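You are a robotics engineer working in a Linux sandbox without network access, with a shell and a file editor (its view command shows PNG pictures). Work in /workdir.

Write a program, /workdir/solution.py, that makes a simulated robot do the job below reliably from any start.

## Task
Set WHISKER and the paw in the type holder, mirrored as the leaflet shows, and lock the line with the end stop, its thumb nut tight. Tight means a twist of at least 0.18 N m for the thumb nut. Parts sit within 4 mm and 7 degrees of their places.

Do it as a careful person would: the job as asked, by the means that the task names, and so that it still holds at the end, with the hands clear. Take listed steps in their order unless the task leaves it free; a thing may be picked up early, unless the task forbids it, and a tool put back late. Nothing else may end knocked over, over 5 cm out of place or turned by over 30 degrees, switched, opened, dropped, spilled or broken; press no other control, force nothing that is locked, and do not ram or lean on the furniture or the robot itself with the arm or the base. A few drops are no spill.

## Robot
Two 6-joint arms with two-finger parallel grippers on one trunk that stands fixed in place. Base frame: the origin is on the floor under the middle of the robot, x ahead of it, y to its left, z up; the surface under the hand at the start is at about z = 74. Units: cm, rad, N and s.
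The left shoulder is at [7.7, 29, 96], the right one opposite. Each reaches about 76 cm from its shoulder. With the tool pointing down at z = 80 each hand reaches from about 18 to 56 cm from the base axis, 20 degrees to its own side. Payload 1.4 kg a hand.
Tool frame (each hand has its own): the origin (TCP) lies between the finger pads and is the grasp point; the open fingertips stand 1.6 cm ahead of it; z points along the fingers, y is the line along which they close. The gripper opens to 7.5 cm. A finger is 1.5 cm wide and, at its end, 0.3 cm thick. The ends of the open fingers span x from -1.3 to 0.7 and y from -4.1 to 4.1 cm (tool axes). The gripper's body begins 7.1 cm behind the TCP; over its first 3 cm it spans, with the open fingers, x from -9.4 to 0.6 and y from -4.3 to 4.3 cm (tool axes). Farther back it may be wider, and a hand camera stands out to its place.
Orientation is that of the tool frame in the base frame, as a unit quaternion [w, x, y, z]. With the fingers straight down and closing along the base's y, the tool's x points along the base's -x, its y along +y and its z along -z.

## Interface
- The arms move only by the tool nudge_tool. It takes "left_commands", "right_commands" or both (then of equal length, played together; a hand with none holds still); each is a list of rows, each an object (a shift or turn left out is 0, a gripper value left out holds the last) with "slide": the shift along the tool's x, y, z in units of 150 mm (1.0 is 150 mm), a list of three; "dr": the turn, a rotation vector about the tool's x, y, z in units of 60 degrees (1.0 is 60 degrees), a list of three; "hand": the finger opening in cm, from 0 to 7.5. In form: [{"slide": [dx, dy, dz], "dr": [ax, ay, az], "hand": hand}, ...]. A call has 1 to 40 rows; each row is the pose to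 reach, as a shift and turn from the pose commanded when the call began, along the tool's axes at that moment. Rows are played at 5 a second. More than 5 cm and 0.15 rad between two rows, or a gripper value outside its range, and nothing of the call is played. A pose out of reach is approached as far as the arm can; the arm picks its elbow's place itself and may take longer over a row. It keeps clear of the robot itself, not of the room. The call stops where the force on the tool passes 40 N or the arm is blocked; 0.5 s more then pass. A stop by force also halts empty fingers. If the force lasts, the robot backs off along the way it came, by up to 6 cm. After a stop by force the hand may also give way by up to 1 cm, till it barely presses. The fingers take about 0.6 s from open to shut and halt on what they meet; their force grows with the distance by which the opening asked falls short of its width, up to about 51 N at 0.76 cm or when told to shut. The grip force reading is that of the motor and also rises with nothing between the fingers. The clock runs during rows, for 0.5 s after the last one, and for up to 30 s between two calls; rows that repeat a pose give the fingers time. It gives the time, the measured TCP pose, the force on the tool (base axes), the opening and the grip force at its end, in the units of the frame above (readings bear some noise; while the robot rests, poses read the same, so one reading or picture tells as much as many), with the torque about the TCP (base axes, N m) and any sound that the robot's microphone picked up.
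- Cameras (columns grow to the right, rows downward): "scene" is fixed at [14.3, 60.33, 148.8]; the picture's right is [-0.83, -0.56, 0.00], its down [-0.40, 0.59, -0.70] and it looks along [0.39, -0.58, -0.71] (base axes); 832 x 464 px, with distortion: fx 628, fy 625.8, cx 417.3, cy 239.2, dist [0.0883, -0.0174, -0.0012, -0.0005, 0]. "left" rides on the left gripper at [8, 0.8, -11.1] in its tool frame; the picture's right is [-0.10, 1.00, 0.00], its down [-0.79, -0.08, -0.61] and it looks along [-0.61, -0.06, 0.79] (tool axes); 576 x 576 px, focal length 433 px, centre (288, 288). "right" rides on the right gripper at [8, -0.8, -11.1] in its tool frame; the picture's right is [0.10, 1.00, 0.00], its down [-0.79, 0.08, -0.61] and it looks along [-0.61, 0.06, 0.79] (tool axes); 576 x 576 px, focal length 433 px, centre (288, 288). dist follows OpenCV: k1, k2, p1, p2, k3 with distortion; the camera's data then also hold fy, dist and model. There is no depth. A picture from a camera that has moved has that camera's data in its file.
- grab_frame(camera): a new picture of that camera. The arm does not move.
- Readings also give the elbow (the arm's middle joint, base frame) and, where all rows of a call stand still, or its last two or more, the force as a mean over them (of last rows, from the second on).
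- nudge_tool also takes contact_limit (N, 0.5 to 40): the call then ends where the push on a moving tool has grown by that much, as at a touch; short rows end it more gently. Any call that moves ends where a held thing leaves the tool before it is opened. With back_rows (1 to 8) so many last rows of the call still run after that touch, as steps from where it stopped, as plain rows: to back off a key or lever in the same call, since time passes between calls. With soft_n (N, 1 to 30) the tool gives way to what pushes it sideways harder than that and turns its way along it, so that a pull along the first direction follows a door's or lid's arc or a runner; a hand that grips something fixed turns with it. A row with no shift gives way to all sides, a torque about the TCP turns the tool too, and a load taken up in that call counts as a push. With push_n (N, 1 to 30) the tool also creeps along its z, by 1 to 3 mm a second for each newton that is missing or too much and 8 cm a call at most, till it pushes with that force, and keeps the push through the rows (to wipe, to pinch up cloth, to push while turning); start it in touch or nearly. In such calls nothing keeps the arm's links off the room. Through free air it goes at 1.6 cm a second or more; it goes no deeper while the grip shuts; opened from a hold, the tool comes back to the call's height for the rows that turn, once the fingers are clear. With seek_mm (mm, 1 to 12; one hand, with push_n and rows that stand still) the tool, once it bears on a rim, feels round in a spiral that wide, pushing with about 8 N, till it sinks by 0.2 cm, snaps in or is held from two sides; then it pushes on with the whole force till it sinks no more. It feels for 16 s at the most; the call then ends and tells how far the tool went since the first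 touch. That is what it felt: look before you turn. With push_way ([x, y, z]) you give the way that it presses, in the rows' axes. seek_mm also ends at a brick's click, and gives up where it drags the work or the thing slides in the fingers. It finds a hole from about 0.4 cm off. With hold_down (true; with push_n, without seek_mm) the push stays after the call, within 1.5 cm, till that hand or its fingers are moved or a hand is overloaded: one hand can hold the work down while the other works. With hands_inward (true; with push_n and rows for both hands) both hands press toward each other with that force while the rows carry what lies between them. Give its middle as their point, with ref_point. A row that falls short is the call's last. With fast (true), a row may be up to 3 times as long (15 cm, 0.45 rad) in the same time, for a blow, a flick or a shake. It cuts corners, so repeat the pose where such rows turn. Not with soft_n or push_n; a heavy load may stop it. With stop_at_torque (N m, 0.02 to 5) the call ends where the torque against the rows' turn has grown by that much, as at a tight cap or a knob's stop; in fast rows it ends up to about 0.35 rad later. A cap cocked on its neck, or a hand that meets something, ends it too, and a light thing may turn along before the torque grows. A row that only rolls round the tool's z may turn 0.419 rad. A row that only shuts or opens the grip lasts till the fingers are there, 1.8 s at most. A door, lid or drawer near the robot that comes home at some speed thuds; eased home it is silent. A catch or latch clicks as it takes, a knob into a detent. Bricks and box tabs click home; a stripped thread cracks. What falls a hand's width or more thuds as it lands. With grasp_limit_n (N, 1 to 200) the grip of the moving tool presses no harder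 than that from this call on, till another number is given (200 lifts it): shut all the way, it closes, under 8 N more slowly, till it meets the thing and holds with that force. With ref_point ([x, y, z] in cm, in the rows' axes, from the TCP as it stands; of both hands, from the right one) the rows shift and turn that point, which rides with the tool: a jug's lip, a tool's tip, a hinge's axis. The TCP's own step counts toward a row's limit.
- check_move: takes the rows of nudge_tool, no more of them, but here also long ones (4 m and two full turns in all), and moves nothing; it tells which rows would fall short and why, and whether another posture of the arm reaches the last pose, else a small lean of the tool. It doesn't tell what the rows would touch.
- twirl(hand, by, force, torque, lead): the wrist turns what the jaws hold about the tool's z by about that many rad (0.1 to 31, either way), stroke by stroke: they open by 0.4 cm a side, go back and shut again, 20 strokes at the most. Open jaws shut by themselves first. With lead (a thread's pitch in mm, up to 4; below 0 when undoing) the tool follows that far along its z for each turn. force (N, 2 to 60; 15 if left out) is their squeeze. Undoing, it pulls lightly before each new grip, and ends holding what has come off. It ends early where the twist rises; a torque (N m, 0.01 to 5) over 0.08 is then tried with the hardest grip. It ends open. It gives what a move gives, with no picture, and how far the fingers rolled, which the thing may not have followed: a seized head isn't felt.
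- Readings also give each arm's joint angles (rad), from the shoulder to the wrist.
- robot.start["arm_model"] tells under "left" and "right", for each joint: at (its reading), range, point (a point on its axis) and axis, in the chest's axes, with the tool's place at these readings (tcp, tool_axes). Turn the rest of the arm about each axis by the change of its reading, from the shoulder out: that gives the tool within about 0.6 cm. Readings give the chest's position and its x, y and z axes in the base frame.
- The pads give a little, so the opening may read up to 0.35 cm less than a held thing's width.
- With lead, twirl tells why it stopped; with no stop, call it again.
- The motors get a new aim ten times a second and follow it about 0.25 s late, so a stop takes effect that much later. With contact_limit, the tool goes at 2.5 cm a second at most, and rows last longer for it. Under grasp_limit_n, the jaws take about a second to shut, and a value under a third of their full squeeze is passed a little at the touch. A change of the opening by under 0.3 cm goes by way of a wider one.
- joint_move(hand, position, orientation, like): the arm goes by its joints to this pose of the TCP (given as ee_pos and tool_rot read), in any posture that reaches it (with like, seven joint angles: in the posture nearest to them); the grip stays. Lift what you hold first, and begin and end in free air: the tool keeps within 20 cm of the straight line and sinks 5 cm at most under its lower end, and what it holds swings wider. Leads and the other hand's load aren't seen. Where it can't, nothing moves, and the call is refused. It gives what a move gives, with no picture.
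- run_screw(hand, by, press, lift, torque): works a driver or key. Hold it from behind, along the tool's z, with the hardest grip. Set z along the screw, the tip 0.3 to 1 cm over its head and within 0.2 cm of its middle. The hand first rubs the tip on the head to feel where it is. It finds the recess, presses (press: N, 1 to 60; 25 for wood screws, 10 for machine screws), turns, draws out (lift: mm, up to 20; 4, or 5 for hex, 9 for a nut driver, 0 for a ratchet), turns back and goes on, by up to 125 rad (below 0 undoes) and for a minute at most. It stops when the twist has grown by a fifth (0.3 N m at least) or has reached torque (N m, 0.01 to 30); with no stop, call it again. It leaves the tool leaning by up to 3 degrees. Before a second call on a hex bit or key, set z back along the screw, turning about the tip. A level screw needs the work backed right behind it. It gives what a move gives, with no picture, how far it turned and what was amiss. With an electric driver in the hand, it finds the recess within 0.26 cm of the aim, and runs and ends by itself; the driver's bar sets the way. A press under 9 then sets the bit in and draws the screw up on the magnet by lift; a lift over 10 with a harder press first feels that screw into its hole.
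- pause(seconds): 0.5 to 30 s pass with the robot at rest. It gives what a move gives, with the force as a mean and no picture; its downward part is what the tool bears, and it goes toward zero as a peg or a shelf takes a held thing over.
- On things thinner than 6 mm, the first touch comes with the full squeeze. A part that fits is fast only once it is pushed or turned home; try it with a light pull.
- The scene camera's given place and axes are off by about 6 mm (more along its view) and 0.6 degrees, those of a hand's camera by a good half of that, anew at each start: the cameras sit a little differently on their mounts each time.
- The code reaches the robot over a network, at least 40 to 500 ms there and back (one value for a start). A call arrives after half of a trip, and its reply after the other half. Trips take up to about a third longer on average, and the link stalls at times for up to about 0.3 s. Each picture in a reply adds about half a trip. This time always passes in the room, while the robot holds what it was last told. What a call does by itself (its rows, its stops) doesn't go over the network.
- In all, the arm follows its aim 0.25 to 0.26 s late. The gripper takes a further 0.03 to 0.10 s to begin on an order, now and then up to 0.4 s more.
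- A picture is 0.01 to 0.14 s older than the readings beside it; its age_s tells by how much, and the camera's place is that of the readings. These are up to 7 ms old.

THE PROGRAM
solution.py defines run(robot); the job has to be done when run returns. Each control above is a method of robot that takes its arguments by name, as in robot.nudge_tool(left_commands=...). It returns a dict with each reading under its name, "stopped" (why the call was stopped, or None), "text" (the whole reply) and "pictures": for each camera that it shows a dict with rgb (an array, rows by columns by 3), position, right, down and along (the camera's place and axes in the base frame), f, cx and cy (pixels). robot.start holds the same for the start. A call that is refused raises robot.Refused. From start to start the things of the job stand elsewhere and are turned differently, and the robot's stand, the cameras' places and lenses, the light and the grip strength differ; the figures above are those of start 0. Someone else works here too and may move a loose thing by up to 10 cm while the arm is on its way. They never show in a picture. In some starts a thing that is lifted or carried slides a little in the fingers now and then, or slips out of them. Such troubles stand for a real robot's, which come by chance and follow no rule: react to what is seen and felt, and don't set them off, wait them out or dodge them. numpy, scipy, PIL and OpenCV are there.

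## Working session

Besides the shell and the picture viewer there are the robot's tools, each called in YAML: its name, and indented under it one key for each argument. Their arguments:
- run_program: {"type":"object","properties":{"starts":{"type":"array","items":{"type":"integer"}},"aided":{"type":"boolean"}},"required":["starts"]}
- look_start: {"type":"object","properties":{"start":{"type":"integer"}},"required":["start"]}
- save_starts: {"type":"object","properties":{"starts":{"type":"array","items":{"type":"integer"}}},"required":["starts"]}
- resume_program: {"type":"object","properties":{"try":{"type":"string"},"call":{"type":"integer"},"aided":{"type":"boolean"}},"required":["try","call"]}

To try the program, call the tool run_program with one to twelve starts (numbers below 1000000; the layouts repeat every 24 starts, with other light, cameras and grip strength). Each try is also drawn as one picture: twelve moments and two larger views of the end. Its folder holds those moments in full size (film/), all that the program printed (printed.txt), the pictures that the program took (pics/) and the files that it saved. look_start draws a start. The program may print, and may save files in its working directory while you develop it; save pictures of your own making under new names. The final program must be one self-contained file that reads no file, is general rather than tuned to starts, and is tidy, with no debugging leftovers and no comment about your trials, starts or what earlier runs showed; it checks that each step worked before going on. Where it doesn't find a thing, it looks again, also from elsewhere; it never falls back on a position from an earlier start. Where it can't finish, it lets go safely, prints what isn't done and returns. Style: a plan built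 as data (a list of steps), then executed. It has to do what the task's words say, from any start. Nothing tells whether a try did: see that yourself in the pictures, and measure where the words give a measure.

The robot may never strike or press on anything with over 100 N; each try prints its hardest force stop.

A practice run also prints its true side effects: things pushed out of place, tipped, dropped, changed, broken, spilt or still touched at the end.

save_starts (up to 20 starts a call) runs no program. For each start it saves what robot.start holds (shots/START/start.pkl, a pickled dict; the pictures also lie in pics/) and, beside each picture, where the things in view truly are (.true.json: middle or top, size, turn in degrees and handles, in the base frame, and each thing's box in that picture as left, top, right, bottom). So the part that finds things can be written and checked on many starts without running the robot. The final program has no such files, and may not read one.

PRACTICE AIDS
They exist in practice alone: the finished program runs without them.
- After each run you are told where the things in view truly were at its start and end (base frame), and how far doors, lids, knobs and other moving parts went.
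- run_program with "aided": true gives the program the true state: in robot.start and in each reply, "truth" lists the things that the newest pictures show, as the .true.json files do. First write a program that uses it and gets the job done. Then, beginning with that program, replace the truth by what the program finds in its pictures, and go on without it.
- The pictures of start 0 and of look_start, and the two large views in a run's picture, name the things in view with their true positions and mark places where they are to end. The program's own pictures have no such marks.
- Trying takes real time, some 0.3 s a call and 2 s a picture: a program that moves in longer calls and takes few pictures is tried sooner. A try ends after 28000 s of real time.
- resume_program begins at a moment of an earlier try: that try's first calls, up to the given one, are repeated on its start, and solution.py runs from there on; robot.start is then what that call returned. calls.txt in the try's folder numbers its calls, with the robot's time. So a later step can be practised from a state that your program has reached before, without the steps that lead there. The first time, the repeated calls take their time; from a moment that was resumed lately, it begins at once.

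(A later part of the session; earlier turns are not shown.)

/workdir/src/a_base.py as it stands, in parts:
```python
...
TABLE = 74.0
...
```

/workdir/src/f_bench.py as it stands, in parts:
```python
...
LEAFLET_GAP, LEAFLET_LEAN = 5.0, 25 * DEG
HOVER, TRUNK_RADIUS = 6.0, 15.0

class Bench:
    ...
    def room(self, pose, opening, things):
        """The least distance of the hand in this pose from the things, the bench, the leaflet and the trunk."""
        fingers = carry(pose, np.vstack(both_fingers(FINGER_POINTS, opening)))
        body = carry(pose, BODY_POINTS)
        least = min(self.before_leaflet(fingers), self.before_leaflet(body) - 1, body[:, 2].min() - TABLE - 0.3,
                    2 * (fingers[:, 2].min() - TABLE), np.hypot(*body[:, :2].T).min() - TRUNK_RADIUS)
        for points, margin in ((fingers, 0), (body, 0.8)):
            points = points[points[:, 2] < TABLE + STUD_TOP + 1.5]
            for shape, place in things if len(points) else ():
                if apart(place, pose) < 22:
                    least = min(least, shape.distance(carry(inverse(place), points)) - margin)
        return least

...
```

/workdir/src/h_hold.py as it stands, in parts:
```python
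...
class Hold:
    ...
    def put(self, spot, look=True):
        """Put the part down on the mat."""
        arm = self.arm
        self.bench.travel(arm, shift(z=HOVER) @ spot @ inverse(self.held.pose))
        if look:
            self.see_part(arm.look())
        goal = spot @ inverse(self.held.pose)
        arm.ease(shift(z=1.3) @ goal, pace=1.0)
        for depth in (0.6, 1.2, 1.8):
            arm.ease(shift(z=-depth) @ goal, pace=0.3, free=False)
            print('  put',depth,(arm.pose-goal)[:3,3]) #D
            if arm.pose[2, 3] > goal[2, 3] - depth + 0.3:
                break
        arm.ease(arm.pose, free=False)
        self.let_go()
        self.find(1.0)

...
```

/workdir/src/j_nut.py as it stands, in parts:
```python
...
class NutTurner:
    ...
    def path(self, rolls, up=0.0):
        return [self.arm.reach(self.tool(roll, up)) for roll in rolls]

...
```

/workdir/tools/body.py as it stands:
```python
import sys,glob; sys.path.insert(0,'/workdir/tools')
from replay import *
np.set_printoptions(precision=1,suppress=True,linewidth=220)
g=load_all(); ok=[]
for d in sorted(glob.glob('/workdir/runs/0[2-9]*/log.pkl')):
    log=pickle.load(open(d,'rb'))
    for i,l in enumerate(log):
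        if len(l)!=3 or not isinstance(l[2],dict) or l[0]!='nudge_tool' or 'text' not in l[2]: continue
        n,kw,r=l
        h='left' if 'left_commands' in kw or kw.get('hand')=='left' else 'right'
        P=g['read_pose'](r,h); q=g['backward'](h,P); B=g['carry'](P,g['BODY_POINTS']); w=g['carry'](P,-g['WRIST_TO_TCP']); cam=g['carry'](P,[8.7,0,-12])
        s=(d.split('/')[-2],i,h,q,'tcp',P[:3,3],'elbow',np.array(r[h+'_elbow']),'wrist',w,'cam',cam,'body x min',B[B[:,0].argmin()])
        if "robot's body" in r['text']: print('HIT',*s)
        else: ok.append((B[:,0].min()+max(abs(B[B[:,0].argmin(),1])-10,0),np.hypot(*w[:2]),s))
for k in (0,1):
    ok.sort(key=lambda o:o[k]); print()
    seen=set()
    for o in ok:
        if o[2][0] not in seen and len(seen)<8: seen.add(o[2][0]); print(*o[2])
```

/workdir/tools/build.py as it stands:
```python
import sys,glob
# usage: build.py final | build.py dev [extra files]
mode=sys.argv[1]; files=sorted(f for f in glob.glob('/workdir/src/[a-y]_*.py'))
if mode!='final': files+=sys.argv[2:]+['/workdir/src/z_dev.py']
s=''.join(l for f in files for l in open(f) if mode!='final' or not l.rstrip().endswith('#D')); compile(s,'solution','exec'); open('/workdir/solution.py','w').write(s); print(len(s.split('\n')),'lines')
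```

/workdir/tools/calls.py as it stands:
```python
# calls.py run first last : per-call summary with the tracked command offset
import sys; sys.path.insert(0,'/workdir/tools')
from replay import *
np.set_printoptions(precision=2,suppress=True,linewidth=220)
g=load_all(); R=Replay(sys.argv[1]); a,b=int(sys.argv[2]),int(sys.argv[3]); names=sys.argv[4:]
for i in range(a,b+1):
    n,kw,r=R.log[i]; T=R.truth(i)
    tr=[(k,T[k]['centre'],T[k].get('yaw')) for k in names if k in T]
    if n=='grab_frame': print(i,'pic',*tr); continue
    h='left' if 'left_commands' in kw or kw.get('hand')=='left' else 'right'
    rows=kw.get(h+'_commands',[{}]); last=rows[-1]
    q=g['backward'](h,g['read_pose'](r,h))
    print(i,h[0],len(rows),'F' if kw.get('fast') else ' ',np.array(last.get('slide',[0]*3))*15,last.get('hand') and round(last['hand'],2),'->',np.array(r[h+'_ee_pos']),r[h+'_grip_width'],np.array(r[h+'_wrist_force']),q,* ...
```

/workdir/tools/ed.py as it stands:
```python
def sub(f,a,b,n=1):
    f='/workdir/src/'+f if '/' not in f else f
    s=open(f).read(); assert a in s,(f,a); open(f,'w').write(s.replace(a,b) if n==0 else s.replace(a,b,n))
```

```bash
cd /workdir; python3 tools/body.py | grep 040; awk '/^@1[3-9][0-9] /,0' runs/040_start64/out.txt | cut -c1-260 | head -50; python3 tools/calls.py 040_start64 136 150
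```

```text
HIT 040_start64 144 left [0.7 0.2 2.4 0.2 1.7 0.4] tcp [26.7 12.2 78.6] elbow [ 12.2  24.5 121.6] wrist [26.3 12.1 95.8] cam [15.5 15.6 87.7] body x min [13.3 16.3 88.4]
HIT 040_start64 156 left [0.7 0.2 2.4 0.2 1.7 0.4] tcp [27.1 12.5 78.3] elbow [ 12.4  24.7 121.6] wrist [26.6 12.7 95.5] cam [15.9 16.1 87.3] body x min [13.7 16.8 88. ]
HIT 040_start64 168 left [0.7 0.3 2.4 0.3 1.7 0.4] tcp [26.8 12.4 78.3] elbow [ 12.5  24.2 121.5] wrist [26.4 11.8 95.5] cam [15.5 15.4 87.6] body x min [13.3 16.  86.9]
HIT 040_start64 178 left [ 0.8 -0.   2.6  0.1  1.8  0.4] tcp [27.1 12.4 82. ] elbow [  6.8  29.2 122.4] wrist [22.1 13.8 98.4] cam [13.9 16.4 87.5] body x min [11.6 17.1 87.5]
HIT 040_start64 187 left [ 0.8 -0.   2.6  0.1  1.8  0.4] tcp [27.1 12.3 81.8] elbow [  7.   29.  122.4] wrist [22.3 13.8 98.3] cam [14.  16.4 87.4] body x min [11.7 17.1 87.5]
HIT 040_start64 196 left [ 0.8 -0.   2.6  0.1  1.8  0.4] tcp [27.1 12.2 81.9] elbow [  7.   29.  122.4] wrist [22.2 13.6 98.4] cam [14.  16.3 87.5] body x min [11.7 17.  87.5]
HIT 040_start64 207 left [0.7 0.2 2.4 0.2 1.7 0.4] tcp [26.9 12.4 78.6] elbow [ 12.2  24.6 121.7] wrist [26.3 12.3 95.8] cam [15.6 15.7 87.6] body x min [13.4 16.3 88.3]
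HIT 040_start64 217 left [ 0.8 -0.   2.6  0.1  1.8  0.4] tcp [27.2 12.2 82.3] elbow [  6.7  29.3 122.4] wrist [22.3 13.6 98.7] cam [14.1 16.2 87.8] body x min [11.8 16.9 87.8]
HIT 040_start64 228 left [0.7 0.2 2.4 0.2 1.7 0.4] tcp [26.8 12.3 78.6] elbow [ 12.1  24.6 121.7] wrist [26.2 12.2 95.8] cam [15.6 15.7 87.6] body x min [13.4 16.3 88.3]
040_start60 393 right [0.8 0.5 1.8 0.8 1.6 0.8] tcp [26.5 -2.4 82.5] elbow [ 16.  -18.9 119. ] wrist [30.7 -2.6 99.1] cam [17.7 -2.7 94.4] body x min [15.3 -2.7 94.4]
040_start63 2 right [0.7 0.3 1.5 1.4 1.6 0.7] tcp [28.3 -6.8 97.4] elbow [ 13.9 -23.2 121. ] wrist [ 33.   -6.8 114. ] cam [ 19.8  -7.1 109.6] body x min [ 17.4  -7.1 109.6]
040_start64 182 left [ 0.8 -0.   2.6  0.1  1.8  0.4] tcp [27.1 12.4 82. ] elbow [  6.8  29.2 122.4] wrist [22.1 13.7 98.4] cam [13.9 16.3 87.5] body x min [11.6 17.  87.5]
@139 set the S type t=273
@139 fetch S t=273
route S 1.9 n 0 left tilt 15 skew 0 q 0 [26.78 11.87] True
  near S 0.92 1.00 [ 0.79 -0.17  0.16] 1.1 z 74.16
  near S 0.97 1.00 [0.   0.14 0.07] 0.2 z 74.23
   !! 144 None ["left hand out of reach, approached as far as the arm can: row 2 (row 2: the arm would meet the robot's body; short by 0.8 cm and 0.052 rad)", "left joints allow a turn about the tool's z of: [1.92, -1.745]"]
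set the S type: the left arm fell short of a pose
SETBACK
@144 set the S type t=282
@151 fetch S t=290
route S 3.1 n 0 left tilt 15 skew 0 q 0 [27.53 11.62] True
  near S 0.90 1.00 [ 0.07 -0.07  0.18] 0.2 z 74.18
  near S 0.92 1.00 [-0.1   0.04  0.01] -0.4 z 74.19
   !! 156 None ["left hand out of reach, approached as far as the arm can: row 3 (row 3: the arm would meet the robot's body; short by 1.7 cm and 0.105 rad)", "left joints allow a turn about the tool's z of: [1.92, -1.745]"]
set the S type: the left arm fell short of a pose
SETBACK
@156 set the S type t=299
@163 fetch S t=307
route S 6.7 n 0 left tilt 15 skew 0 q 0 [27.5  11.61] True
  near S 0.93 1.00 [ 0.01 -0.01  0.21] 0.0 z 74.21
  near S 0.97 1.00 [-0.02  0.11  0.02] 0.3 z 74.24
   !! 168 None ["left hand out of reach, approached as far as the arm can: row 1 (row 1: the arm would meet the robot's body; short by 0.5 cm and 0.035 rad)", "left joints allow a turn about the tool's z of: [1.92, -1.571]"]
set the S type: the left arm fell short of a pose
SETBACK
@168 set the S type t=316
@175 fetch S t=324
route S 6.9 n 0 left tilt 30 skew 0 q 0 [27.51 11.7 ] True
  near S 0.89 1.00 [-0.13 -0.04  0.34] -0.0 z 74.34
   !! 178 None ["left hand out of reach, approached as far as the arm can: row 2 (row 2: the arm would meet the robot's body; short by 1.4 cm and 0.087 rad)", "left joints allow a turn about the tool's z of: [1.571, -1.745]"]
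set the S type: the left arm fell short of a pose
SETBACK
@178 set the S type t=330
@184 fetch S t=337
route S 8.1 n 0 left tilt 30 skew 0 q 0 [27.38 11.69] True
  near S 0.88 1.00 [ 0.08 -0.01  0.27] -0.6 z 74.27
   !! 187 None ["left hand out of reach, approached as far as the arm can: row 2 (row 2: the arm would meet the robot's body; short by 1.8 cm and 0.087 rad)", "left joints allow a turn about the tool's z of: [1.571, -1.745]"]
set the S type: the left arm fell short of a pose
SETBACK
@187 set the S type t=342
@193 fetch S t=349
route S 11.7 n 14 left tilt 30 skew 0 q 0 [27.46 11.67] True
  near S 0.89 1.00 [-0.04 -0.    0.33] 0.4 z 74.33
   !! 196 None ["left hand out of reach, approached as far as the arm can: row 2 (row 2: the arm would meet the robot's body; short by 1.5 cm and 0.087 rad)", "left joints allow a turn about the tool's z of: [1.571, -1.745]"]
set the S type: the left arm fell short of a pose
SETBACK
@196 set the S type t=354
@202 fetch S t=361
route S 12.7 n 37 left tilt 15 skew 0 q 0 [27.42 11.67] True
  near S 0.91 1.00 [0.15 0.   0.25] -0.2 z 74.25
  near S 0.93 1.00 [-0.11  0.05  0.01] 0.0 z 74.26
136 l 2   [ 0.42 -0.16 -0.59] None -> [43.82 30.42 77.94] 2.73 [-1.8  0.3 -0.4] [0.09 0.48 2.13 0.14 1.96 0.7 ] 
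137 l 11 F [-0.91 -0.03 -1.58] None -> [43.83 30.33 79.89] 2.73 [-1.   0.1 -0.7] [0.09 0.42 2.12 0.21 1.96 0.7 ] 
138 l 2   [-1.83  0.04 -3.14] 7.5 -> [43.92 30.26 82.79] 7.49 [-0.9  1.4 -3.1] [0.09 0.35 2.08 0.31 1.96 0.7 ] 
139 pic
140 l 11   [ 21.79  -2.28 -12.46] 7.5 -> [27.21 12.36 82.75] 7.49 [ 3.  -3.7 -1.6] [0.72 0.12 2.34 0.42 1.72 0.41] 
141 pic
142 l 13 F [ 0.29 -0.26  4.01] 4.2 -> [26.88 12.18 78.91] 4.17 [ 0.2 -1.4 -0.2] [0.72 0.24 2.39 0.27 1.71 0.41] 
143 pic
144 l 14 F [0.54 0.1  1.81] 3.0 -> [26.72 12.23 78.6 ] 3.0 [-2.7  3.   1.4] [0.72 0.24 2.41 0.24 1.7  0.4 ] 
145 l 2   [-0.37 -0.09 -0.11] None -> [26.81 12.2  78.62] 3.0 [-3.3  2.9  1.1] [0.72 0.24 2.4  0.25 1.7  0.4 ] 
146 l 1   [0. 0. 0.] 3.8 -> [26.86 12.15 78.65] 3.78 [-3.5  3.9  1.7] [0.72 0.24 2.4  0.25 1.7  0.4 ] 
147 l 2   [-1.28  0.05 -3.98] None -> [27.4  11.69 82.28] 3.78 [ 0.9  1.  -2.5] [0.72 0.14 2.34 0.39 1.7  0.4 ] 
148 l 1   [0 0 0] None -> [27.13 12.01 82.25] 3.78 [ 0.7 -1.1  0. ] [0.72 0.14 2.34 0.41 1.7  0.4 ] 
149 l 1   [0. 0. 0.] 7.5 -> [27.26 11.86 82.24] 7.49 [-0.8  0.8  0.1] [0.72 0.14 2.34 0.4  1.7  0.4 ] 
150 l 10   [-10.53  20.36  -3.85] None -> [42.41 28.42 89.43] 7.49 [-6.1  0.1 -1.3] [ 0.06  0.52  1.51  1.07  1.6  -0.01] 
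```

```bash
cd /workdir && for r in 60 63; do grep -B7 -A3 "SETBACK" runs/040_start$r/out.txt | cut -c1-150; echo ======; done; grep -h "^course" runs/040*/out.txt
```

```text
  down [-0.27 -0.07  0.62] q2 0.87
  down [-0.44 -0.15 -0.77] q2 0.87
  down [-0.26 -0.18 -0.43] q2 0.86
  down [0.19 0.07 0.93] q2 0.84
  down [-0.12 -0.43 -0.17] q2 0.84
  down [-0.55 -0.16 -0.63] q2 0.85
set the S type: the hand doesn't come to rest at the S
SETBACK
@158 set the S type t=324
@166 fetch S t=333
route S 11.1 n 21 right tilt 30 skew 0 q 0 [59.22 -1.52] True
--
   hold 0.89 0.56 [ 0.02  0.01 -0.  ] 0.3 | holder 0.54 4.0 [0.1  0.03 0.03] | at [-0.21 -0.01 -0.03] [0.6 2.8 0.3] 
  SET S 0.84 0.68 [-0.29 -0.01 -0.  ] [ 0.74 -0.39 -0.06] 
@212 set the K type t=414
@212 fetch K t=414
route K 0.6 n 0 left tilt 0 skew 0 q -180 [40.12 10.57] True
  near K 0.04 1.00 [ 0.2  -1.69  0.07] 15.8 z 74.07
set the K type: the K isn't where it was
SETBACK
@215 set the K type t=426
@222 fetch K t=442
route K 0.9 n 0 left tilt 0 skew 0 q 0 [43.57  9.15] True
  near K 0.00 0.00 [0. 0. 0.] 0.0 z 74.00
set the K type: the K isn't where it was
SETBACK
@225 set the K type t=451
@232 fetch K t=464
route K 2.1 n 0 left tilt 15 skew 0 q 0 [48.41  8.27] True
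======
  put 1.2 [ 0.03 -0.16 -0.91]
  put 1.8 [ 0.16 -0.35 -0.96]
  near W 0.75 1.00 [-0.2   0.19  0.01] 1.8 z 73.10
@134 fetch W t=313
route W 0.7 n 0 right tilt 0 skew 0 q 0 [ 43.43 -14.08] True
  near W 0.25 1.00 [-1.19  1.31 -1.7 ] -1.0 z 72.30
set the W type: the W isn't where it was
SETBACK
@138 set the W type t=325
@144 fetch W t=332
route W 1.9 n 0 right tilt 0 skew 0 q 0 [ 40.64 -15.36] True
--
route I 6.8 n 49 left tilt 30 skew 0 q 0 [44.05 13.99] True
  near I 0.73 1.00 [ 0.2   1.35 -1.06] -0.0 z 72.94
  near I 0.75 1.00 [ 0.52  0.26 -0.05] -0.6 z 72.89
  down [ 0.09 -0.07  0.06] q2 2.10
   hold 0.78 0.67 [ 0.1  -0.06 -0.02] 2.5
   no holder 0.51 0.68 0.84
set the I type: the holder isn't where it was
SETBACK
@215 set the I type t=478
  put 0.6 [ 0.29 -0.26  0.37]
  near I 0.90 1.00 [ 0.33 -0.22 -0.2 ] 0.4 z 74.26
@228 fetch I t=505
route I 0.9 n 0 right tilt 0 skew 0 q -180 [41.64 -6.18] True
  near I 0.00 0.00 [0. 0. 0.] 0.0 z 74.00
set the I type: the I isn't where it was
SETBACK
@232 set the I type t=516
@238 fetch I t=525
route I 1.6 n 0 right tilt 0 skew 0 q -180 [38.61 -6.85] True
--
   hold 0.89 0.66 [-0.   -0.01  0.01] 0.2 | holder 0.69 3.6 [ 0.16 -0.06  0.1 ] | at [0.13 0.02 0.41] [-0.4  1.5  0. ] 
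  SET K 0.89 0.73 [ 0.04 -0.02 -0.04] [-0.2  -0.05  1.09] 
@326 set the E type t=700
@326 fetch E t=700
route E 2.4 n 0 left tilt 15 skew 0 q 0 [51.35 19.88] True
  near E 0.15 1.00 [ 0.57 -1.41  1.03] 166.9 z 75.03
set the E type: the E isn't where it was
SETBACK
@328 set the E type t=705
@335 fetch E t=720
route E 4.2 n 0 left tilt 15 skew 0 q 0 [54.57 19.57] True
--
   hold 0.86 0.61 [-0.01 -0.    0.01] 0.1 | holder 0.71 3.0 [ 0.06 -0.04  0.09] | at [-0.01 -0.03  0.26] [-0.2  2.   0.1] 
  SET E 0.91 0.71 [-0.18 -0.02 -0.01] [-0.25 -0.13 -0.13] 
@370 set the R type t=789
@370 fetch R t=789
route R 16.8 n 119 left tilt 42 skew 0 q -90 [68.58 17.16] [ 39.21 -11.44]
  near R 0.59 1.00 [0.31 2.   0.53] -5.9 z 74.53
set the R type: the R isn't where it was
SETBACK
@372 set the R type t=794
@379 fetch R t=809
route R 22.5 n 211 left tilt 50 skew 15 q -105 [71.14 15.27] [40.14 -8.72]
--
  SET end stop 0.94 0.74 [0.06 0.01 0.11] [ 0.17  0.1  -0.54] 
@491 put the thumb nut on the stud t=1050
@491 fetch thumb nut t=1050
route thumb nut 8.7 n 47 left tilt 15 skew 0 q 0 [53.19  2.47] [38.29 11.91]
  near thumb nut 0.97 1.00 [-1.61  1.74 -0.02] -0.0 z 73.98
  near thumb nut 0.94 1.00 [0.03 0.39 0.03] 0.0 z 74.02
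put the thumb nut on the stud: the left arm can't reach a pose
SETBACK
@495 put the thumb nut on the stud t=1061
@506 fetch thumb nut t=1084
route thumb nut 9.0 n 53 left tilt 30 skew 0 q 0 [55.62  1.41] [44.84  9.49]
======
course strain 7.5 -> 0.0 cost 1.6 [48.9-7.6j 41.7-5.8j 36.2-7.j ] yaw 82 44 span 48 []
course strain 12.4 -> 0.0 cost 5.2 [45.4+17.8j 49.3+26.j  41.6+38.6j] yaw -23 -55 span 44 ['thumb nut']
course strain 12.4 -> 0.0 cost 3.0 [45.4+17.8j 49.3+26.j  41.6+38.6j] yaw -23 -55 span 44 []
course strain 11.9 -> 0.3 cost 6.1 [61.2+24.4j 44.6+24.6j 38.4+29.8j] yaw -95 -43 span 56 ['end stop']
course strain 11.9 -> 0.3 cost 3.9 [61.2+24.4j 44.6+24.6j 38.4+29.8j] yaw -95 -43 span 56 []
course strain 12.1 -> 0.0 cost 9.2 [56.3-6.j  50.5-5.9j 38.1+3.2j] yaw -81 -47 span 56 ['K', 'paw', 'end stop']
course strain 12.1 -> 0.0 cost 7.0 [56.3-6.j  50.5-5.9j 38.1+3.2j] yaw -81 -47 span 56 ['paw', 'end stop']
course strain 12.1 -> 0.0 cost 4.8 [56.3-6.j  50.5-5.9j 38.1+3.2j] yaw -81 -47 span 56 ['end stop']
course strain 12.1 -> 0.0 cost 2.6 [56.3-6.j  50.5-5.9j 38.1+3.2j] yaw -81 -47 span 56 []
course strain 10.9 -> 0.0 cost 5.1 [52.4+1.5j 50. -3.9j 41.6-6.9j] yaw 169 119 span 56 ['thumb nut']
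course strain 10.9 -> 0.0 cost 2.9 [52.4+1.5j 50. -3.9j 41.6-6.9j] yaw 169 119 span 56 []
```

```bash
cd /workdir && cat > /tmp/e4.py <<'E'
import sys; sys.path.insert(0,'/workdir/tools')
from ed import sub
sub('f_bench.py','HOVER, TRUNK_RADIUS = 6.0, 15.0','HOVER, TRUNK_FRONT, TRUNK_TOP = 6.0, 15.0, 100.0')
sub('f_bench.py','''                    2 * (fingers[:, 2].min() - TABLE), np.hypot(*body[:, :2].T).min() - TRUNK_RADIUS)''','''                    2 * (fingers[:, 2].min() - TABLE), np.maximum(body[:, 0] - TRUNK_FRONT, body[:, 2] - TRUNK_TOP).min())''')
sub('h_hold.py','for depth in (0.6, 1.2, 1.8):','for depth in (0.6, 1.2, 1.8, 2.4):')
E
python3 /tmp/e4.py && python3 tools/build.py dev && grep -h "twist\|END" runs/040_start6[0-3]/out.txt runs/040_start65/out.txt | cut -c1-100 | grep -B3 "END W" | grep -v END
```

```text
2287 lines
    twist 0.31 [-0.14, 0.15, 0.34] [1.1, -0.4, 9.6] 2.59
    twist 0.33 [-0.06, 0.05, 0.38] [-0.9, -1.1, 9.7] 2.59
    twist 0.30 [-0.2, 0.27, 0.31] [1.7, 0.4, 10.5] 2.59
--
    twist 0.18 [0.22, 0.16, 0.2] [-1.5, -0.7, 9.6] 2.52
    twist 0.29 [0.02, 0.18, 0.31] [1.9, 1.0, 10.7] 2.52
    twist 0.40 [0.17, 0.07, 0.45] [-2.3, -0.6, 8.5] 2.52
--
    twist 0.22 [0.19, 0.33, 0.21] [1.8, -0.2, 10.6] 2.52
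    twist 0.33 [0.01, 0.11, 0.32] [-0.8, -1.0, 10.2] 2.52
    twist 0.42 [0.09, 0.08, 0.46] [0.2, -1.3, 9.1] 2.52
--
    twist 0.15 [0.28, -0.07, 0.05] [-1.3, -0.4, 10.2] 2.53
    twist 0.24 [0.27, -0.15, 0.2] [1.9, -2.4, 10.9] 2.53
    twist 0.35 [0.31, -0.15, 0.26] [-2.5, 1.1, 10.6] 2.53
--
    twist 0.21 [-0.12, -0.19, 0.2] [-3.9, -1.4, 8.8] 2.51
    twist 0.28 [-0.09, 0.08, 0.32] [0.7, -1.6, 8.6] 2.51
    twist 0.40 [-0.04, 0.07, 0.41] [-1.5, -0.5, 9.5] 2.52
```

run_program:
  starts: [64,66,67,68,69,70,71,72]

```text
start 64: the program ran to its end; ended at 1034 s after 488 calls; force stops 0; side effects: none; picture: runs/041_start64/film.png
truly, at the start (base frame, cm): type holder middle [41.4, 28.4, 76.0], turned 43.0 degrees; brass w type middle [50.1, 41.2, 75.1], turned 125.0 degrees; brass h type middle [46.6, -6.0, 75.1], turned 20.0 degrees; brass i type middle [44.0, 16.7, 75.1], turned -157.0 degrees; brass s type middle [27.4, 12.5, 75.1], turned 166.0 degrees; brass k type middle [28.4, 17.7, 75.1], turned 17.0 degrees; brass e type middle [48.1, -2.4, 75.1], turned 81.0 degrees; brass r type middle [56.4, 39.4, 75.1], turned -27.0 degrees; brass paw type middle [52.9, 12.6, 75.1], turned 121.0 degrees; end stop middle [32.3, 5.5, 74.7], turned 0.0 degrees; thumb nut middle [28.1, -2.2, 74.8], turned -32.0 degrees; collar middle [30.3, -12.8, 74.8], turned 110.0 degrees; purse middle [38.1, -12.8, 74.9], turned -86.0 degrees; key case middle [45.4, -12.8, 74.9], turned -95.0 degrees; order box right front ear middle [33.0, -27.7, 74.1], turned to -0.0 degrees (shut 90.0, open 0.0); order box inner wall middle [44.8, -21.9, 74.1], turned to -0.0 degrees (shut 90.0, open 0.0)
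truly, at the end (base frame, cm): type holder middle [40.9, 28.5, 76.0], turned 40.0 degrees; brass w type middle [46.4, 33.1, 76.3], turned 40.0 degrees; brass h type middle [44.9, 31.8, 76.3], turned 40.0 degrees; brass i type middle [43.8, 30.9, 76.3], turned -140.0 degrees; brass s type middle [42.9, 30.1, 76.3], turned -140.0 degrees; brass k type middle [41.7, 29.2, 76.3], turned 40.0 degrees; brass e type middle [40.6, 28.2, 76.3], turned 40.0 degrees; brass r type middle [39.5, 27.3, 76.3], turned 42.0 degrees; brass paw type middle [38.1, 26.1, 76.3], turned 41.0 degrees; end stop middle [35.6, 24.0, 75.9], turned 40.0 degrees; thumb nut middle [35.1, 23.5, 77.4], turned -78.0 degrees; order box right side middle [33.0, -38.9, 74.1], turned to 0.0 degrees (shut 90.0, open 0.0); order box right back ear middle [33.0, -50.0, 74.1], turned to 0.0 degrees (shut 90.0, open 0.0); order box right front ear middle [33.0, -27.7, 74.1], turned to -0.0 degrees (shut 90.0, open 0.0); black leather ring middle [39.8, 49.0, 74.6], turned -90.0 degrees; order box middle [44.8, -38.9, 74.1], turned 180.0 degrees
truly, parts that move: order box right front ear turns from 90 (shut) to 0 (open) degrees: -0 at the start, -0 to -0 on the way, -0 at the end; order box inner wall turns from 90 (shut) to 0 (open) degrees: -0 at the start, -0 to -0 on the way, -0 at the end; order box right lid wing turns from 90 (shut) to 0 (open) degrees: 0 at the start, 0 to 0 on the way, 0 at the end; order box right side turns from 90 (shut) to 0 (open) degrees: 0 at the start, 0 to 0 on the way, 0 at the end; order box right back ear turns from 90 (shut) to 0 (open) degrees: 0 at the start, 0 to 0 on the way, 0 at the end; order box front wall turns from 90 (shut) to 0 (open) degrees: -0 at the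 start, -0 to -0 on the way, -0 at the end
done: the line is set and locked

start 66: the program ran to its end; ended at 1267 s after 590 calls; force stops 0; side effects: none; picture: runs/041_start66/film.png
truly, at the start (base frame, cm): type holder middle [60.1, 15.5, 76.0], turned 69.0 degrees; brass w type middle [50.2, 10.4, 75.1], turned -14.0 degrees; brass h type middle [48.9, 24.0, 75.1], turned 22.0 degrees; brass i type middle [41.9, 26.3, 75.1], turned 76.0 degrees; brass s type middle [55.5, 31.3, 75.1], turned -5.0 degrees; brass k type middle [64.7, 33.3, 75.1], turned -163.0 degrees; brass e type middle [50.2, 15.7, 75.1], turned -169.0 degrees; brass r type middle [73.2, 25.2, 75.1], turned 128.0 degrees; brass paw type middle [54.7, 0.1, 75.1], turned -84.0 degrees; end stop middle [48.5, 29.5, 74.7], turned 104.0 degrees; thumb nut middle [48.9, 39.6, 74.8], turned 72.0 degrees; black leather ring middle [47.3, 50.5, 74.6], turned -90.0 degrees; collar middle [45.3, -17.8, 74.8], turned 110.0 degrees; black leather ring middle [54.8, 44.0, 74.6], turned -90.0 degrees; red leather ring middle [54.8, 50.5, 74.6], turned -90.0 degrees; beige leather ring middle [48.8, 57.0, 74.6], turned -90.0 degrees
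truly, at the end (base frame, cm): type holder middle [51.0, 22.2, 76.0], turned 2.0 degrees; brass w type middle [58.2, 22.4, 76.3], turned 2.0 degrees; brass h type middle [56.3, 22.3, 76.3], turned -178.0 degrees; brass i type middle [54.9, 22.3, 76.3], turned -178.0 degrees; brass s type middle [53.6, 22.2, 76.3], turned 2.0 degrees; brass k type middle [52.1, 22.2, 76.3], turned 2.0 degrees; brass e type middle [50.7, 22.2, 76.3], turned 2.0 degrees; brass r type middle [49.3, 22.1, 76.3], turned 2.0 degrees; brass paw type middle [47.5, 22.0, 76.3], turned 2.0 degrees; end stop middle [44.3, 21.9, 75.9], turned 2.0 degrees; thumb nut middle [43.4, 21.9, 77.4], turned 14.0 degrees; order box right side middle [48.0, -43.9, 74.1], turned to 0.0 degrees (shut 90.0, open 0.0); black leather ring middle [47.3, 50.5, 74.6], turned -90.0 degrees; order box right front ear middle [48.0, -32.7, 74.1], turned to -0.0 degrees (shut 90.0, open 0.0); order box right back ear middle [48.0, -55.0, 74.1], turned to 0.0 degrees (shut 90.0, open 0.0); beige leather ring middle [48.8, 57.0, 74.6], turned -90.0 degrees
truly, parts that move: order box right front ear turns from 90 (shut) to 0 (open) degrees: -0 at the start, -0 to -0 on the way, -0 at the end; order box inner wall turns from 90 (shut) to 0 (open) degrees: -0 at the start, -0 to -0 on the way, -0 at the end; order box wall top turns from 90 (shut) to 0 (open) degrees: -0 at the start, -0 to -0 on the way, -0 at the end; order box right side turns from 90 (shut) to 0 (open) degrees: 0 at the start, 0 to 0 on the way, 0 at the end; order box left front ear turns from 90 (shut) to 0 (open) degrees: -0 at the start, -0 to -0 on the way, -0 at the end; order box front wall turns from 90 (shut) to 0 (open) degrees: -0 at the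 start, -0 to -0 on the way, -0 at the end; order box right back ear turns from 90 (shut) to 0 (open) degrees: 0 at the start, 0 to 0 on the way, 0 at the end
done: the line is set and locked

start 67: the program ran to its end; ended at 1375 s after 679 calls; force stops 0; side effects: none; picture: runs/041_start67/film.png
truly, at the start (base frame, cm): type holder middle [48.3, 2.9, 76.0], turned 91.0 degrees; brass w type middle [59.8, 15.3, 75.1], turned 131.0 degrees; brass h type middle [41.1, -3.7, 75.1], turned -145.0 degrees; brass i type middle [37.8, 20.7, 75.1], turned 3.0 degrees; brass s type middle [27.7, 7.9, 75.1], turned -9.0 degrees; brass k type middle [33.5, 10.2, 75.1], turned -64.0 degrees; brass e type middle [31.9, -12.1, 75.1], turned 119.0 degrees; brass r type middle [39.4, 6.0, 75.1], turned -53.0 degrees; brass paw type middle [26.2, 0.2, 75.1], turned 127.0 degrees; end stop middle [43.0, 23.3, 74.7], turned -133.0 degrees; thumb nut middle [34.1, 26.0, 74.8], turned -15.0 degrees; collar middle [30.3, -27.8, 74.8], turned 110.0 degrees; purse middle [38.1, -27.8, 74.9], turned -86.0 degrees; key case middle [45.4, -27.8, 74.9], turned -95.0 degrees; black leather ring middle [39.8, 34.0, 74.6], turned -90.0 degrees; black leather ring middle [32.3, 40.5, 74.6], turned -90.0 degrees
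truly, at the end (base frame, cm): type holder middle [41.7, -2.0, 76.0], turned 62.0 degrees; brass w type middle [45.0, 4.3, 76.3], turned 62.0 degrees; brass h type middle [44.1, 2.6, 76.3], turned -118.0 degrees; brass i type middle [43.4, 1.4, 76.3], turned -118.0 degrees; brass s type middle [42.9, 0.3, 76.3], turned -118.0 degrees; brass k type middle [42.2, -1.1, 76.3], turned 62.0 degrees; brass e type middle [41.5, -2.3, 76.3], turned 62.0 degrees; brass r type middle [40.9, -3.6, 76.3], turned 62.0 degrees; brass paw type middle [40.1, -5.2, 76.3], turned 63.0 degrees; end stop middle [38.5, -8.2, 75.9], turned 62.0 degrees; thumb nut middle [38.1, -8.8, 77.4], turned -94.0 degrees; order box right front ear middle [33.0, -42.7, 74.1], turned to -0.0 degrees (shut 90.0, open 0.0); black leather ring middle [32.3, 40.5, 74.6], turned -90.0 degrees; collar middle [30.3, -27.8, 74.8], turned 110.0 degrees; beige leather ring middle [33.8, 47.0, 74.6], turned -90.0 degrees; order box right side middle [33.0, -53.9, 74.1], turned to 0.0 degrees (shut 90.0, open 0.0)
truly, parts that move: order box wall top turns from 90 (shut) to 0 (open) degrees: -0 at the start, -0 to -0 on the way, -0 at the end; order box front wall turns from 90 (shut) to 0 (open) degrees: -0 at the start, -0 to -0 on the way, -0 at the end; order box right front ear turns from 90 (shut) to 0 (open) degrees: -0 at the start, -0 to -0 on the way, -0 at the end; order box right side turns from 90 (shut) to 0 (open) degrees: 0 at the start, 0 to 0 on the way, 0 at the end; order box inner wall turns from 90 (shut) to 0 (open) degrees: -0 at the start, -0 to -0 on the way, -0 at the end
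250 the R isn't where it was; 266 the R isn't in the hand as it should be; 281 the R isn't where it was; 343 the R isn't in the hand as it should be; 441 the right arm fell short of a pose; 451 the right arm fell short of a pose; 460 the right arm fell short of a pose; 549 the holder isn't where it was; done: the line is set and locked

start 68: the program ran to its end; ended at 1361 s after 647 calls; force stops 0; side effects: none; picture: runs/041_start68/film.png
truly, at the start (base frame, cm): type holder middle [46.3, 6.8, 76.0], turned -176.0 degrees; brass w type middle [45.3, 40.9, 75.1], turned -38.0 degrees; brass h type middle [38.6, 24.5, 75.1], turned 177.0 degrees; brass i type middle [57.5, 15.4, 75.1], turned -49.0 degrees; brass s type middle [44.0, 20.8, 75.1], turned -39.0 degrees; brass k type middle [39.6, 14.6, 75.1], turned -60.0 degrees; brass e type middle [48.9, -10.1, 75.1], turned -120.0 degrees; brass r type middle [56.2, 23.6, 75.1], turned -14.0 degrees; brass paw type middle [59.8, 2.5, 75.1], turned -6.0 degrees; end stop middle [46.9, 29.3, 74.7], turned -140.0 degrees; thumb nut middle [59.4, -5.3, 74.8], turned -11.0 degrees; collar middle [40.3, -22.8, 74.8], turned 110.0 degrees; black leather ring middle [42.3, 45.5, 74.6], turned -90.0 degrees; beige leather ring middle [43.8, 52.0, 74.6], turned -90.0 degrees; purse middle [48.1, -22.8, 74.9], turned -86.0 degrees; brown leather ring middle [43.8, 62.0, 74.6], turned -90.0 degrees
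truly, at the end (base frame, cm): type holder middle [42.4, 15.7, 76.0], turned -116.0 degrees; brass w type middle [39.2, 9.3, 76.3], turned -116.0 degrees; brass h type middle [40.1, 11.0, 76.3], turned 64.0 degrees; brass i type middle [40.7, 12.3, 76.3], turned 64.0 degrees; brass s type middle [41.3, 13.4, 76.3], turned 64.0 degrees; brass k type middle [42.0, 14.7, 76.3], turned -116.0 degrees; brass e type middle [42.6, 16.0, 76.3], turned -116.0 degrees; brass r type middle [43.2, 17.3, 76.3], turned -116.0 degrees; brass paw type middle [44.0, 18.9, 76.3], turned -116.0 degrees; end stop middle [45.4, 21.8, 75.9], turned -116.0 degrees; thumb nut middle [45.8, 22.6, 77.4], turned 84.0 degrees; black leather ring middle [42.3, 45.5, 74.6], turned -90.0 degrees; order box right front ear middle [43.0, -37.7, 74.1], turned to -0.0 degrees (shut 90.0, open 0.0); order box right side middle [43.0, -48.9, 74.1], turned to 0.0 degrees (shut 90.0, open 0.0); beige leather ring middle [43.8, 52.0, 74.6], turned -90.0 degrees; black leather ring middle [49.8, 39.0, 74.6], turned -90.0 degrees
truly, parts that move: order box right front ear turns from 90 (shut) to 0 (open) degrees: -0 at the start, -0 to -0 on the way, -0 at the end; order box right side turns from 90 (shut) to 0 (open) degrees: 0 at the start, 0 to 0 on the way, 0 at the end; order box inner wall turns from 90 (shut) to 0 (open) degrees: -0 at the start, -0 to -0 on the way, -0 at the end
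87 the K isn't where it was; done: the line is set and locked

start 69: the program ran to its end; ended at 1027 s after 500 calls; force stops 0; side effects: none; picture: runs/041_start69/film.png
truly, at the start (base frame, cm): type holder middle [38.4, 5.7, 76.0], turned 86.0 degrees; brass w type middle [34.5, 26.0, 75.1], turned -138.0 degrees; brass h type middle [28.1, 30.1, 75.1], turned 163.0 degrees; brass i type middle [47.0, -0.1, 75.1], turned -28.0 degrees; brass s type middle [48.4, 10.2, 75.1], turned 89.0 degrees; brass k type middle [28.3, 1.3, 75.1], turned 82.0 degrees; brass e type middle [51.3, -4.1, 75.1], turned -80.0 degrees; brass r type middle [42.5, 20.0, 75.1], turned -58.0 degrees; brass paw type middle [28.8, 17.8, 75.1], turned 66.0 degrees; end stop middle [53.6, 17.0, 74.7], turned 2.0 degrees; thumb nut middle [42.0, -15.8, 74.8], turned 135.0 degrees; order box right front ear middle [33.0, -42.7, 74.1], turned to -0.0 degrees (shut 90.0, open 0.0); order box right side middle [33.0, -53.9, 74.1], turned to 0.0 degrees (shut 90.0, open 0.0); collar middle [30.3, -27.8, 74.8], turned 110.0 degrees; black leather ring middle [39.8, 34.0, 74.6], turned -90.0 degrees; purse middle [38.1, -27.8, 74.9], turned -86.0 degrees
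truly, at the end (base frame, cm): type holder middle [37.6, 5.6, 76.0], turned 80.0 degrees; brass w type middle [38.9, 12.7, 76.3], turned 80.0 degrees; brass h type middle [38.6, 10.8, 76.3], turned 80.0 degrees; brass i type middle [38.3, 9.4, 76.3], turned -100.0 degrees; brass s type middle [38.1, 8.1, 76.3], turned 80.0 degrees; brass k type middle [37.8, 6.7, 76.3], turned 80.0 degrees; brass e type middle [37.6, 5.2, 76.3], turned 80.0 degrees; brass r type middle [37.4, 3.9, 76.3], turned 80.0 degrees; brass paw type middle [37.0, 2.1, 76.3], turned 79.0 degrees; end stop middle [36.4, -1.2, 75.9], turned 80.0 degrees; thumb nut middle [36.3, -2.0, 77.4], turned 99.0 degrees; order box right front ear middle [33.0, -42.7, 74.1], turned to -0.0 degrees (shut 90.0, open 0.0); black leather ring middle [32.3, 40.5, 74.6], turned -90.0 degrees; collar middle [30.3, -27.8, 74.8], turned 110.0 degrees; beige leather ring middle [33.8, 47.0, 74.6], turned -90.0 degrees; order box right side middle [33.0, -53.9, 74.1], turned to 0.0 degrees (shut 90.0, open 0.0)
truly, parts that move: order box right front ear turns from 90 (shut) to 0 (open) degrees: -0 at the start, -0 to -0 on the way, -0 at the end; order box right side turns from 90 (shut) to 0 (open) degrees: 0 at the start, 0 to 0 on the way, 0 at the end; order box wall top turns from 90 (shut) to 0 (open) degrees: -0 at the start, -0 to -0 on the way, -0 at the end; order box front wall turns from 90 (shut) to 0 (open) degrees: -0 at the start, -0 to -0 on the way, -0 at the end; order box inner wall turns from 90 (shut) to 0 (open) degrees: -0 at the start, -0 to -0 on the way, -0 at the end
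done: the line is set and locked

start 70: the program ran to its end; ended at 3345 s after 1228 calls; force stops 0; side effects: none; picture: runs/041_start70/film.png
truly, at the start (base frame, cm): type holder middle [57.2, 3.3, 76.0], turned -88.0 degrees; brass w type middle [43.9, 20.2, 75.1], turned 130.0 degrees; brass h type middle [54.3, -15.7, 75.1], turned -43.0 degrees; brass i type middle [49.2, -10.4, 75.1], turned 108.0 degrees; brass s type middle [64.6, 1.1, 75.1], turned -127.0 degrees; brass k type middle [59.0, 19.1, 75.1], turned -164.0 degrees; brass e type middle [45.5, 14.0, 75.1], turned -2.0 degrees; brass r type middle [46.6, 0.3, 75.1], turned -126.0 degrees; brass paw type middle [45.2, -4.3, 75.1], turned -43.0 degrees; end stop middle [69.5, 5.8, 74.7], turned -59.0 degrees; thumb nut middle [50.0, 24.3, 74.8], turned 142.0 degrees; order box right front ear middle [43.0, -42.7, 74.1], turned to -0.0 degrees (shut 90.0, open 0.0); order box right side middle [43.0, -53.9, 74.1], turned to 0.0 degrees (shut 90.0, open 0.0); black leather ring middle [42.3, 40.5, 74.6], turned -90.0 degrees; beige leather ring middle [43.8, 47.0, 74.6], turned -90.0 degrees; collar middle [40.3, -27.8, 74.8], turned 110.0 degrees
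truly, at the end (base frame, cm): type holder middle [42.4, 15.0, 76.0], turned -66.0 degrees; brass w type middle [45.4, 8.4, 76.3], turned -66.0 degrees; brass h type middle [44.6, 10.2, 76.3], turned 114.0 degrees; brass i type middle [44.0, 11.5, 76.3], turned 114.0 degrees; brass s type middle [43.5, 12.6, 76.3], turned 114.0 degrees; brass k type middle [42.9, 14.0, 76.3], turned -66.0 degrees; brass e type middle [42.3, 15.3, 76.3], turned -66.0 degrees; brass r type middle [41.7, 16.6, 76.3], turned -66.0 degrees; brass paw type middle [40.9, 18.2, 76.3], turned -64.0 degrees; end stop middle [39.6, 21.2, 75.9], turned -65.0 degrees; thumb nut middle [39.2, 22.0, 77.4], turned 117.0 degrees; order box right front ear middle [43.0, -42.7, 74.1], turned to -0.0 degrees (shut 90.0, open 0.0); collar middle [40.3, -27.8, 74.8], turned 110.0 degrees; order box right side middle [43.0, -53.9, 74.1], turned to 0.0 degrees (shut 90.0, open 0.0); purse middle [48.1, -27.8, 74.9], turned -86.0 degrees; black leather ring middle [49.8, 34.0, 74.6], turned -90.0 degrees
truly, parts that move: order box right front ear turns from 90 (shut) to 0 (open) degrees: -0 at the start, -0 to -0 on the way, -0 at the end; order box right side turns from 90 (shut) to 0 (open) degrees: 0 at the start, 0 to 0 on the way, 0 at the end; order box inner wall turns from 90 (shut) to 0 (open) degrees: -0 at the start, -0 to -0 on the way, -0 at the end
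59 the E isn't in the hand as it should be; 73 the E isn't where it was; 91 the E isn't in the hand as it should be; 105 the E isn't where it was; 210 the W is gripped too low to go between the rails; 269 the fingers missed the H; 281 the H isn't where it was; 615 the fingers missed the end stop; 678 the end stop sticks on its way down; 770 the end stop wasn't found; 861 the end stop wasn't found; 952 the end stop wasn't found; 1043 the end stop wasn't found; 1064 the thumb nut isn't in the hand as it should be; 1090 the left arm was stopped on its way; done: the line is set and locked

start 71: the program ran to its end; ended at 1070 s after 492 calls; force stops 0; side effects: none; picture: runs/041_start71/film.png
truly, at the start (base frame, cm): type holder middle [48.6, 4.1, 76.0], turned 102.0 degrees; brass w type middle [37.7, 16.2, 75.1], turned 54.0 degrees; brass h type middle [63.7, 11.2, 75.1], turned 80.0 degrees; brass i type middle [46.8, 21.4, 75.1], turned 149.0 degrees; brass s type middle [35.2, 27.1, 75.1], turned 5.0 degrees; brass k type middle [53.7, 27.6, 75.1], turned -86.0 degrees; brass e type middle [39.6, 10.6, 75.1], turned -160.0 degrees; brass r type middle [51.4, 21.7, 75.1], turned 78.0 degrees; brass paw type middle [60.5, 15.1, 75.1], turned -13.0 degrees; end stop middle [34.6, 6.9, 74.7], turned -84.0 degrees; thumb nut middle [45.8, 26.4, 74.8], turned -42.0 degrees; collar middle [35.3, -12.8, 74.8], turned 110.0 degrees; purse middle [43.1, -12.8, 74.9], turned -86.0 degrees; key case middle [50.4, -12.8, 74.9], turned -95.0 degrees; order box right front ear middle [38.0, -27.7, 74.1], turned to -0.0 degrees (shut 90.0, open 0.0); black leather ring middle [44.8, 49.0, 74.6], turned -90.0 degrees
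truly, at the end (base frame, cm): type holder middle [42.6, 3.1, 76.0], turned 63.0 degrees; brass w type middle [45.9, 9.5, 76.3], turned 63.0 degrees; brass h type middle [45.0, 7.8, 76.3], turned 63.0 degrees; brass i type middle [44.4, 6.5, 76.3], turned 63.0 degrees; brass s type middle [43.8, 5.4, 76.3], turned -117.0 degrees; brass k type middle [43.1, 4.1, 76.3], turned 63.0 degrees; brass e type middle [42.4, 2.8, 76.3], turned 63.0 degrees; brass r type middle [41.8, 1.6, 76.3], turned 63.0 degrees; brass paw type middle [41.0, 0.0, 76.3], turned 63.0 degrees; end stop middle [39.5, -2.9, 75.9], turned 62.0 degrees; thumb nut middle [39.1, -3.7, 77.4], turned -36.0 degrees; order box right side middle [38.0, -38.9, 74.1], turned to 0.0 degrees (shut 90.0, open 0.0); order box right back ear middle [38.0, -50.0, 74.1], turned to 0.0 degrees (shut 90.0, open 0.0); order box right front ear middle [38.0, -27.7, 74.1], turned to -0.0 degrees (shut 90.0, open 0.0); order box right lid wing middle [38.9, -61.2, 74.1], turned to 0.0 degrees (shut 90.0, open 0.0); order box middle [49.8, -38.9, 74.1], turned 180.0 degrees
truly, parts that move: order box right front ear turns from 90 (shut) to 0 (open) degrees: -0 at the start, -0 to -0 on the way, -0 at the end; order box inner wall turns from 90 (shut) to 0 (open) degrees: -0 at the start, -0 to -0 on the way, -0 at the end; order box back wall turns from 90 (shut) to 0 (open) degrees: -0 at the start, -0 to -0 on the way, -0 at the end; order box front wall turns from 90 (shut) to 0 (open) degrees: -0 at the start, -0 to -0 on the way, -0 at the end; order box wall top turns from 90 (shut) to 0 (open) degrees: -0 at the start, -0 to -0 on the way, -0 at the end; order box right side turns from 90 (shut) to 0 (open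) degrees: 0 at the start, 0 to 0 on the way, 0 at the end; order box lid turns from 90 (shut) to 0 (open) degrees: 0 at the start, 0 to 0 on the way, 0 at the end; order box left side turns from 90 (shut) to 0 (open) degrees: 0 at the start, 0 to 0 on the way, 0 at the end
done: the line is set and locked

start 72: the program ran to its end; ended at 3157 s after 1148 calls; force stops 0; side effects: none; picture: runs/041_start72/film.png
truly, at the start (base frame, cm): type holder middle [52.4, 11.4, 76.0], turned -118.0 degrees; brass w type middle [38.2, 17.8, 75.1], turned 130.0 degrees; brass h type middle [58.1, -6.3, 75.1], turned -51.0 degrees; brass i type middle [42.0, 2.5, 75.1], turned 142.0 degrees; brass s type middle [55.1, -2.3, 75.1], turned -60.0 degrees; brass k type middle [43.8, 31.7, 75.1], turned 7.0 degrees; brass e type middle [34.2, -5.9, 75.1], turned -112.0 degrees; brass r type middle [39.6, 25.1, 75.1], turned -81.0 degrees; brass paw type middle [45.1, -4.0, 75.1], turned -176.0 degrees; end stop middle [33.7, 0.1, 74.7], turned -111.0 degrees; thumb nut middle [49.7, -8.7, 74.8], turned 34.0 degrees; collar middle [35.3, -22.8, 74.8], turned 110.0 degrees; purse middle [43.1, -22.8, 74.9], turned -86.0 degrees; key case middle [50.4, -22.8, 74.9], turned -95.0 degrees; order box right front ear middle [38.0, -37.7, 74.1], turned to -0.0 degrees (shut 90.0, open 0.0); order box inner wall middle [49.8, -31.9, 74.1], turned to -0.0 degrees (shut 90.0, open 0.0)
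truly, at the end (base frame, cm): type holder middle [49.9, 18.0, 76.0], turned -94.0 degrees; brass w type middle [49.4, 10.8, 76.3], turned -94.0 degrees; brass h type middle [49.5, 12.8, 76.3], turned -94.0 degrees; brass i type middle [49.6, 14.2, 76.3], turned -94.0 degrees; brass s type middle [49.7, 15.4, 76.3], turned -94.0 degrees; brass k type middle [49.8, 16.9, 76.3], turned -94.0 degrees; brass e type middle [50.0, 18.4, 76.3], turned -94.0 degrees; brass r type middle [50.1, 19.8, 76.3], turned -94.0 degrees; brass paw type middle [50.2, 21.5, 76.3], turned -95.0 degrees; end stop middle [50.4, 25.0, 75.9], turned -94.0 degrees; thumb nut middle [50.5, 26.3, 78.3], turned -48.0 degrees; order box right front ear middle [38.0, -37.7, 74.1], turned to -0.0 degrees (shut 90.0, open 0.0); order box right side middle [38.0, -48.9, 74.1], turned to 0.0 degrees (shut 90.0, open 0.0); collar middle [35.3, -22.8, 74.8], turned 110.0 degrees; black leather ring middle [44.8, 39.0, 74.6], turned -90.0 degrees; order box right back ear middle [38.0, -60.0, 74.1], turned to 0.0 degrees (shut 90.0, open 0.0)
truly, parts that move: order box right front ear turns from 90 (shut) to 0 (open) degrees: -0 at the start, -0 to -0 on the way, -0 at the end; order box inner wall turns from 90 (shut) to 0 (open) degrees: -0 at the start, -0 to -0 on the way, -0 at the end; order box right side turns from 90 (shut) to 0 (open) degrees: 0 at the start, 0 to 0 on the way, 0 at the end; order box wall top turns from 90 (shut) to 0 (open) degrees: -0 at the start, -0 to -0 on the way, -0 at the end; order box front wall turns from 90 (shut) to 0 (open) degrees: -0 at the start, -0 to -0 on the way, -0 at the end; order box right back ear turns from 90 (shut) to 0 (open) degrees: 0 at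 the start, 0 to 0 on the way, 0 at the end
216 the K isn't in the hand as it should be; 232 the K isn't where it was; 490 the thumb nut doesn't show where it was let go; 574 the thumb nut wasn't found; 652 the thumb nut wasn't found; 730 the thumb nut wasn't found; 808 the thumb nut wasn't found; 886 the thumb nut wasn't found; 964 the thumb nut wasn't found; 1056 the thumb nut isn't where it was; 1135 the thumb nut wasn't found; not done: put the thumb nut on the stud
```

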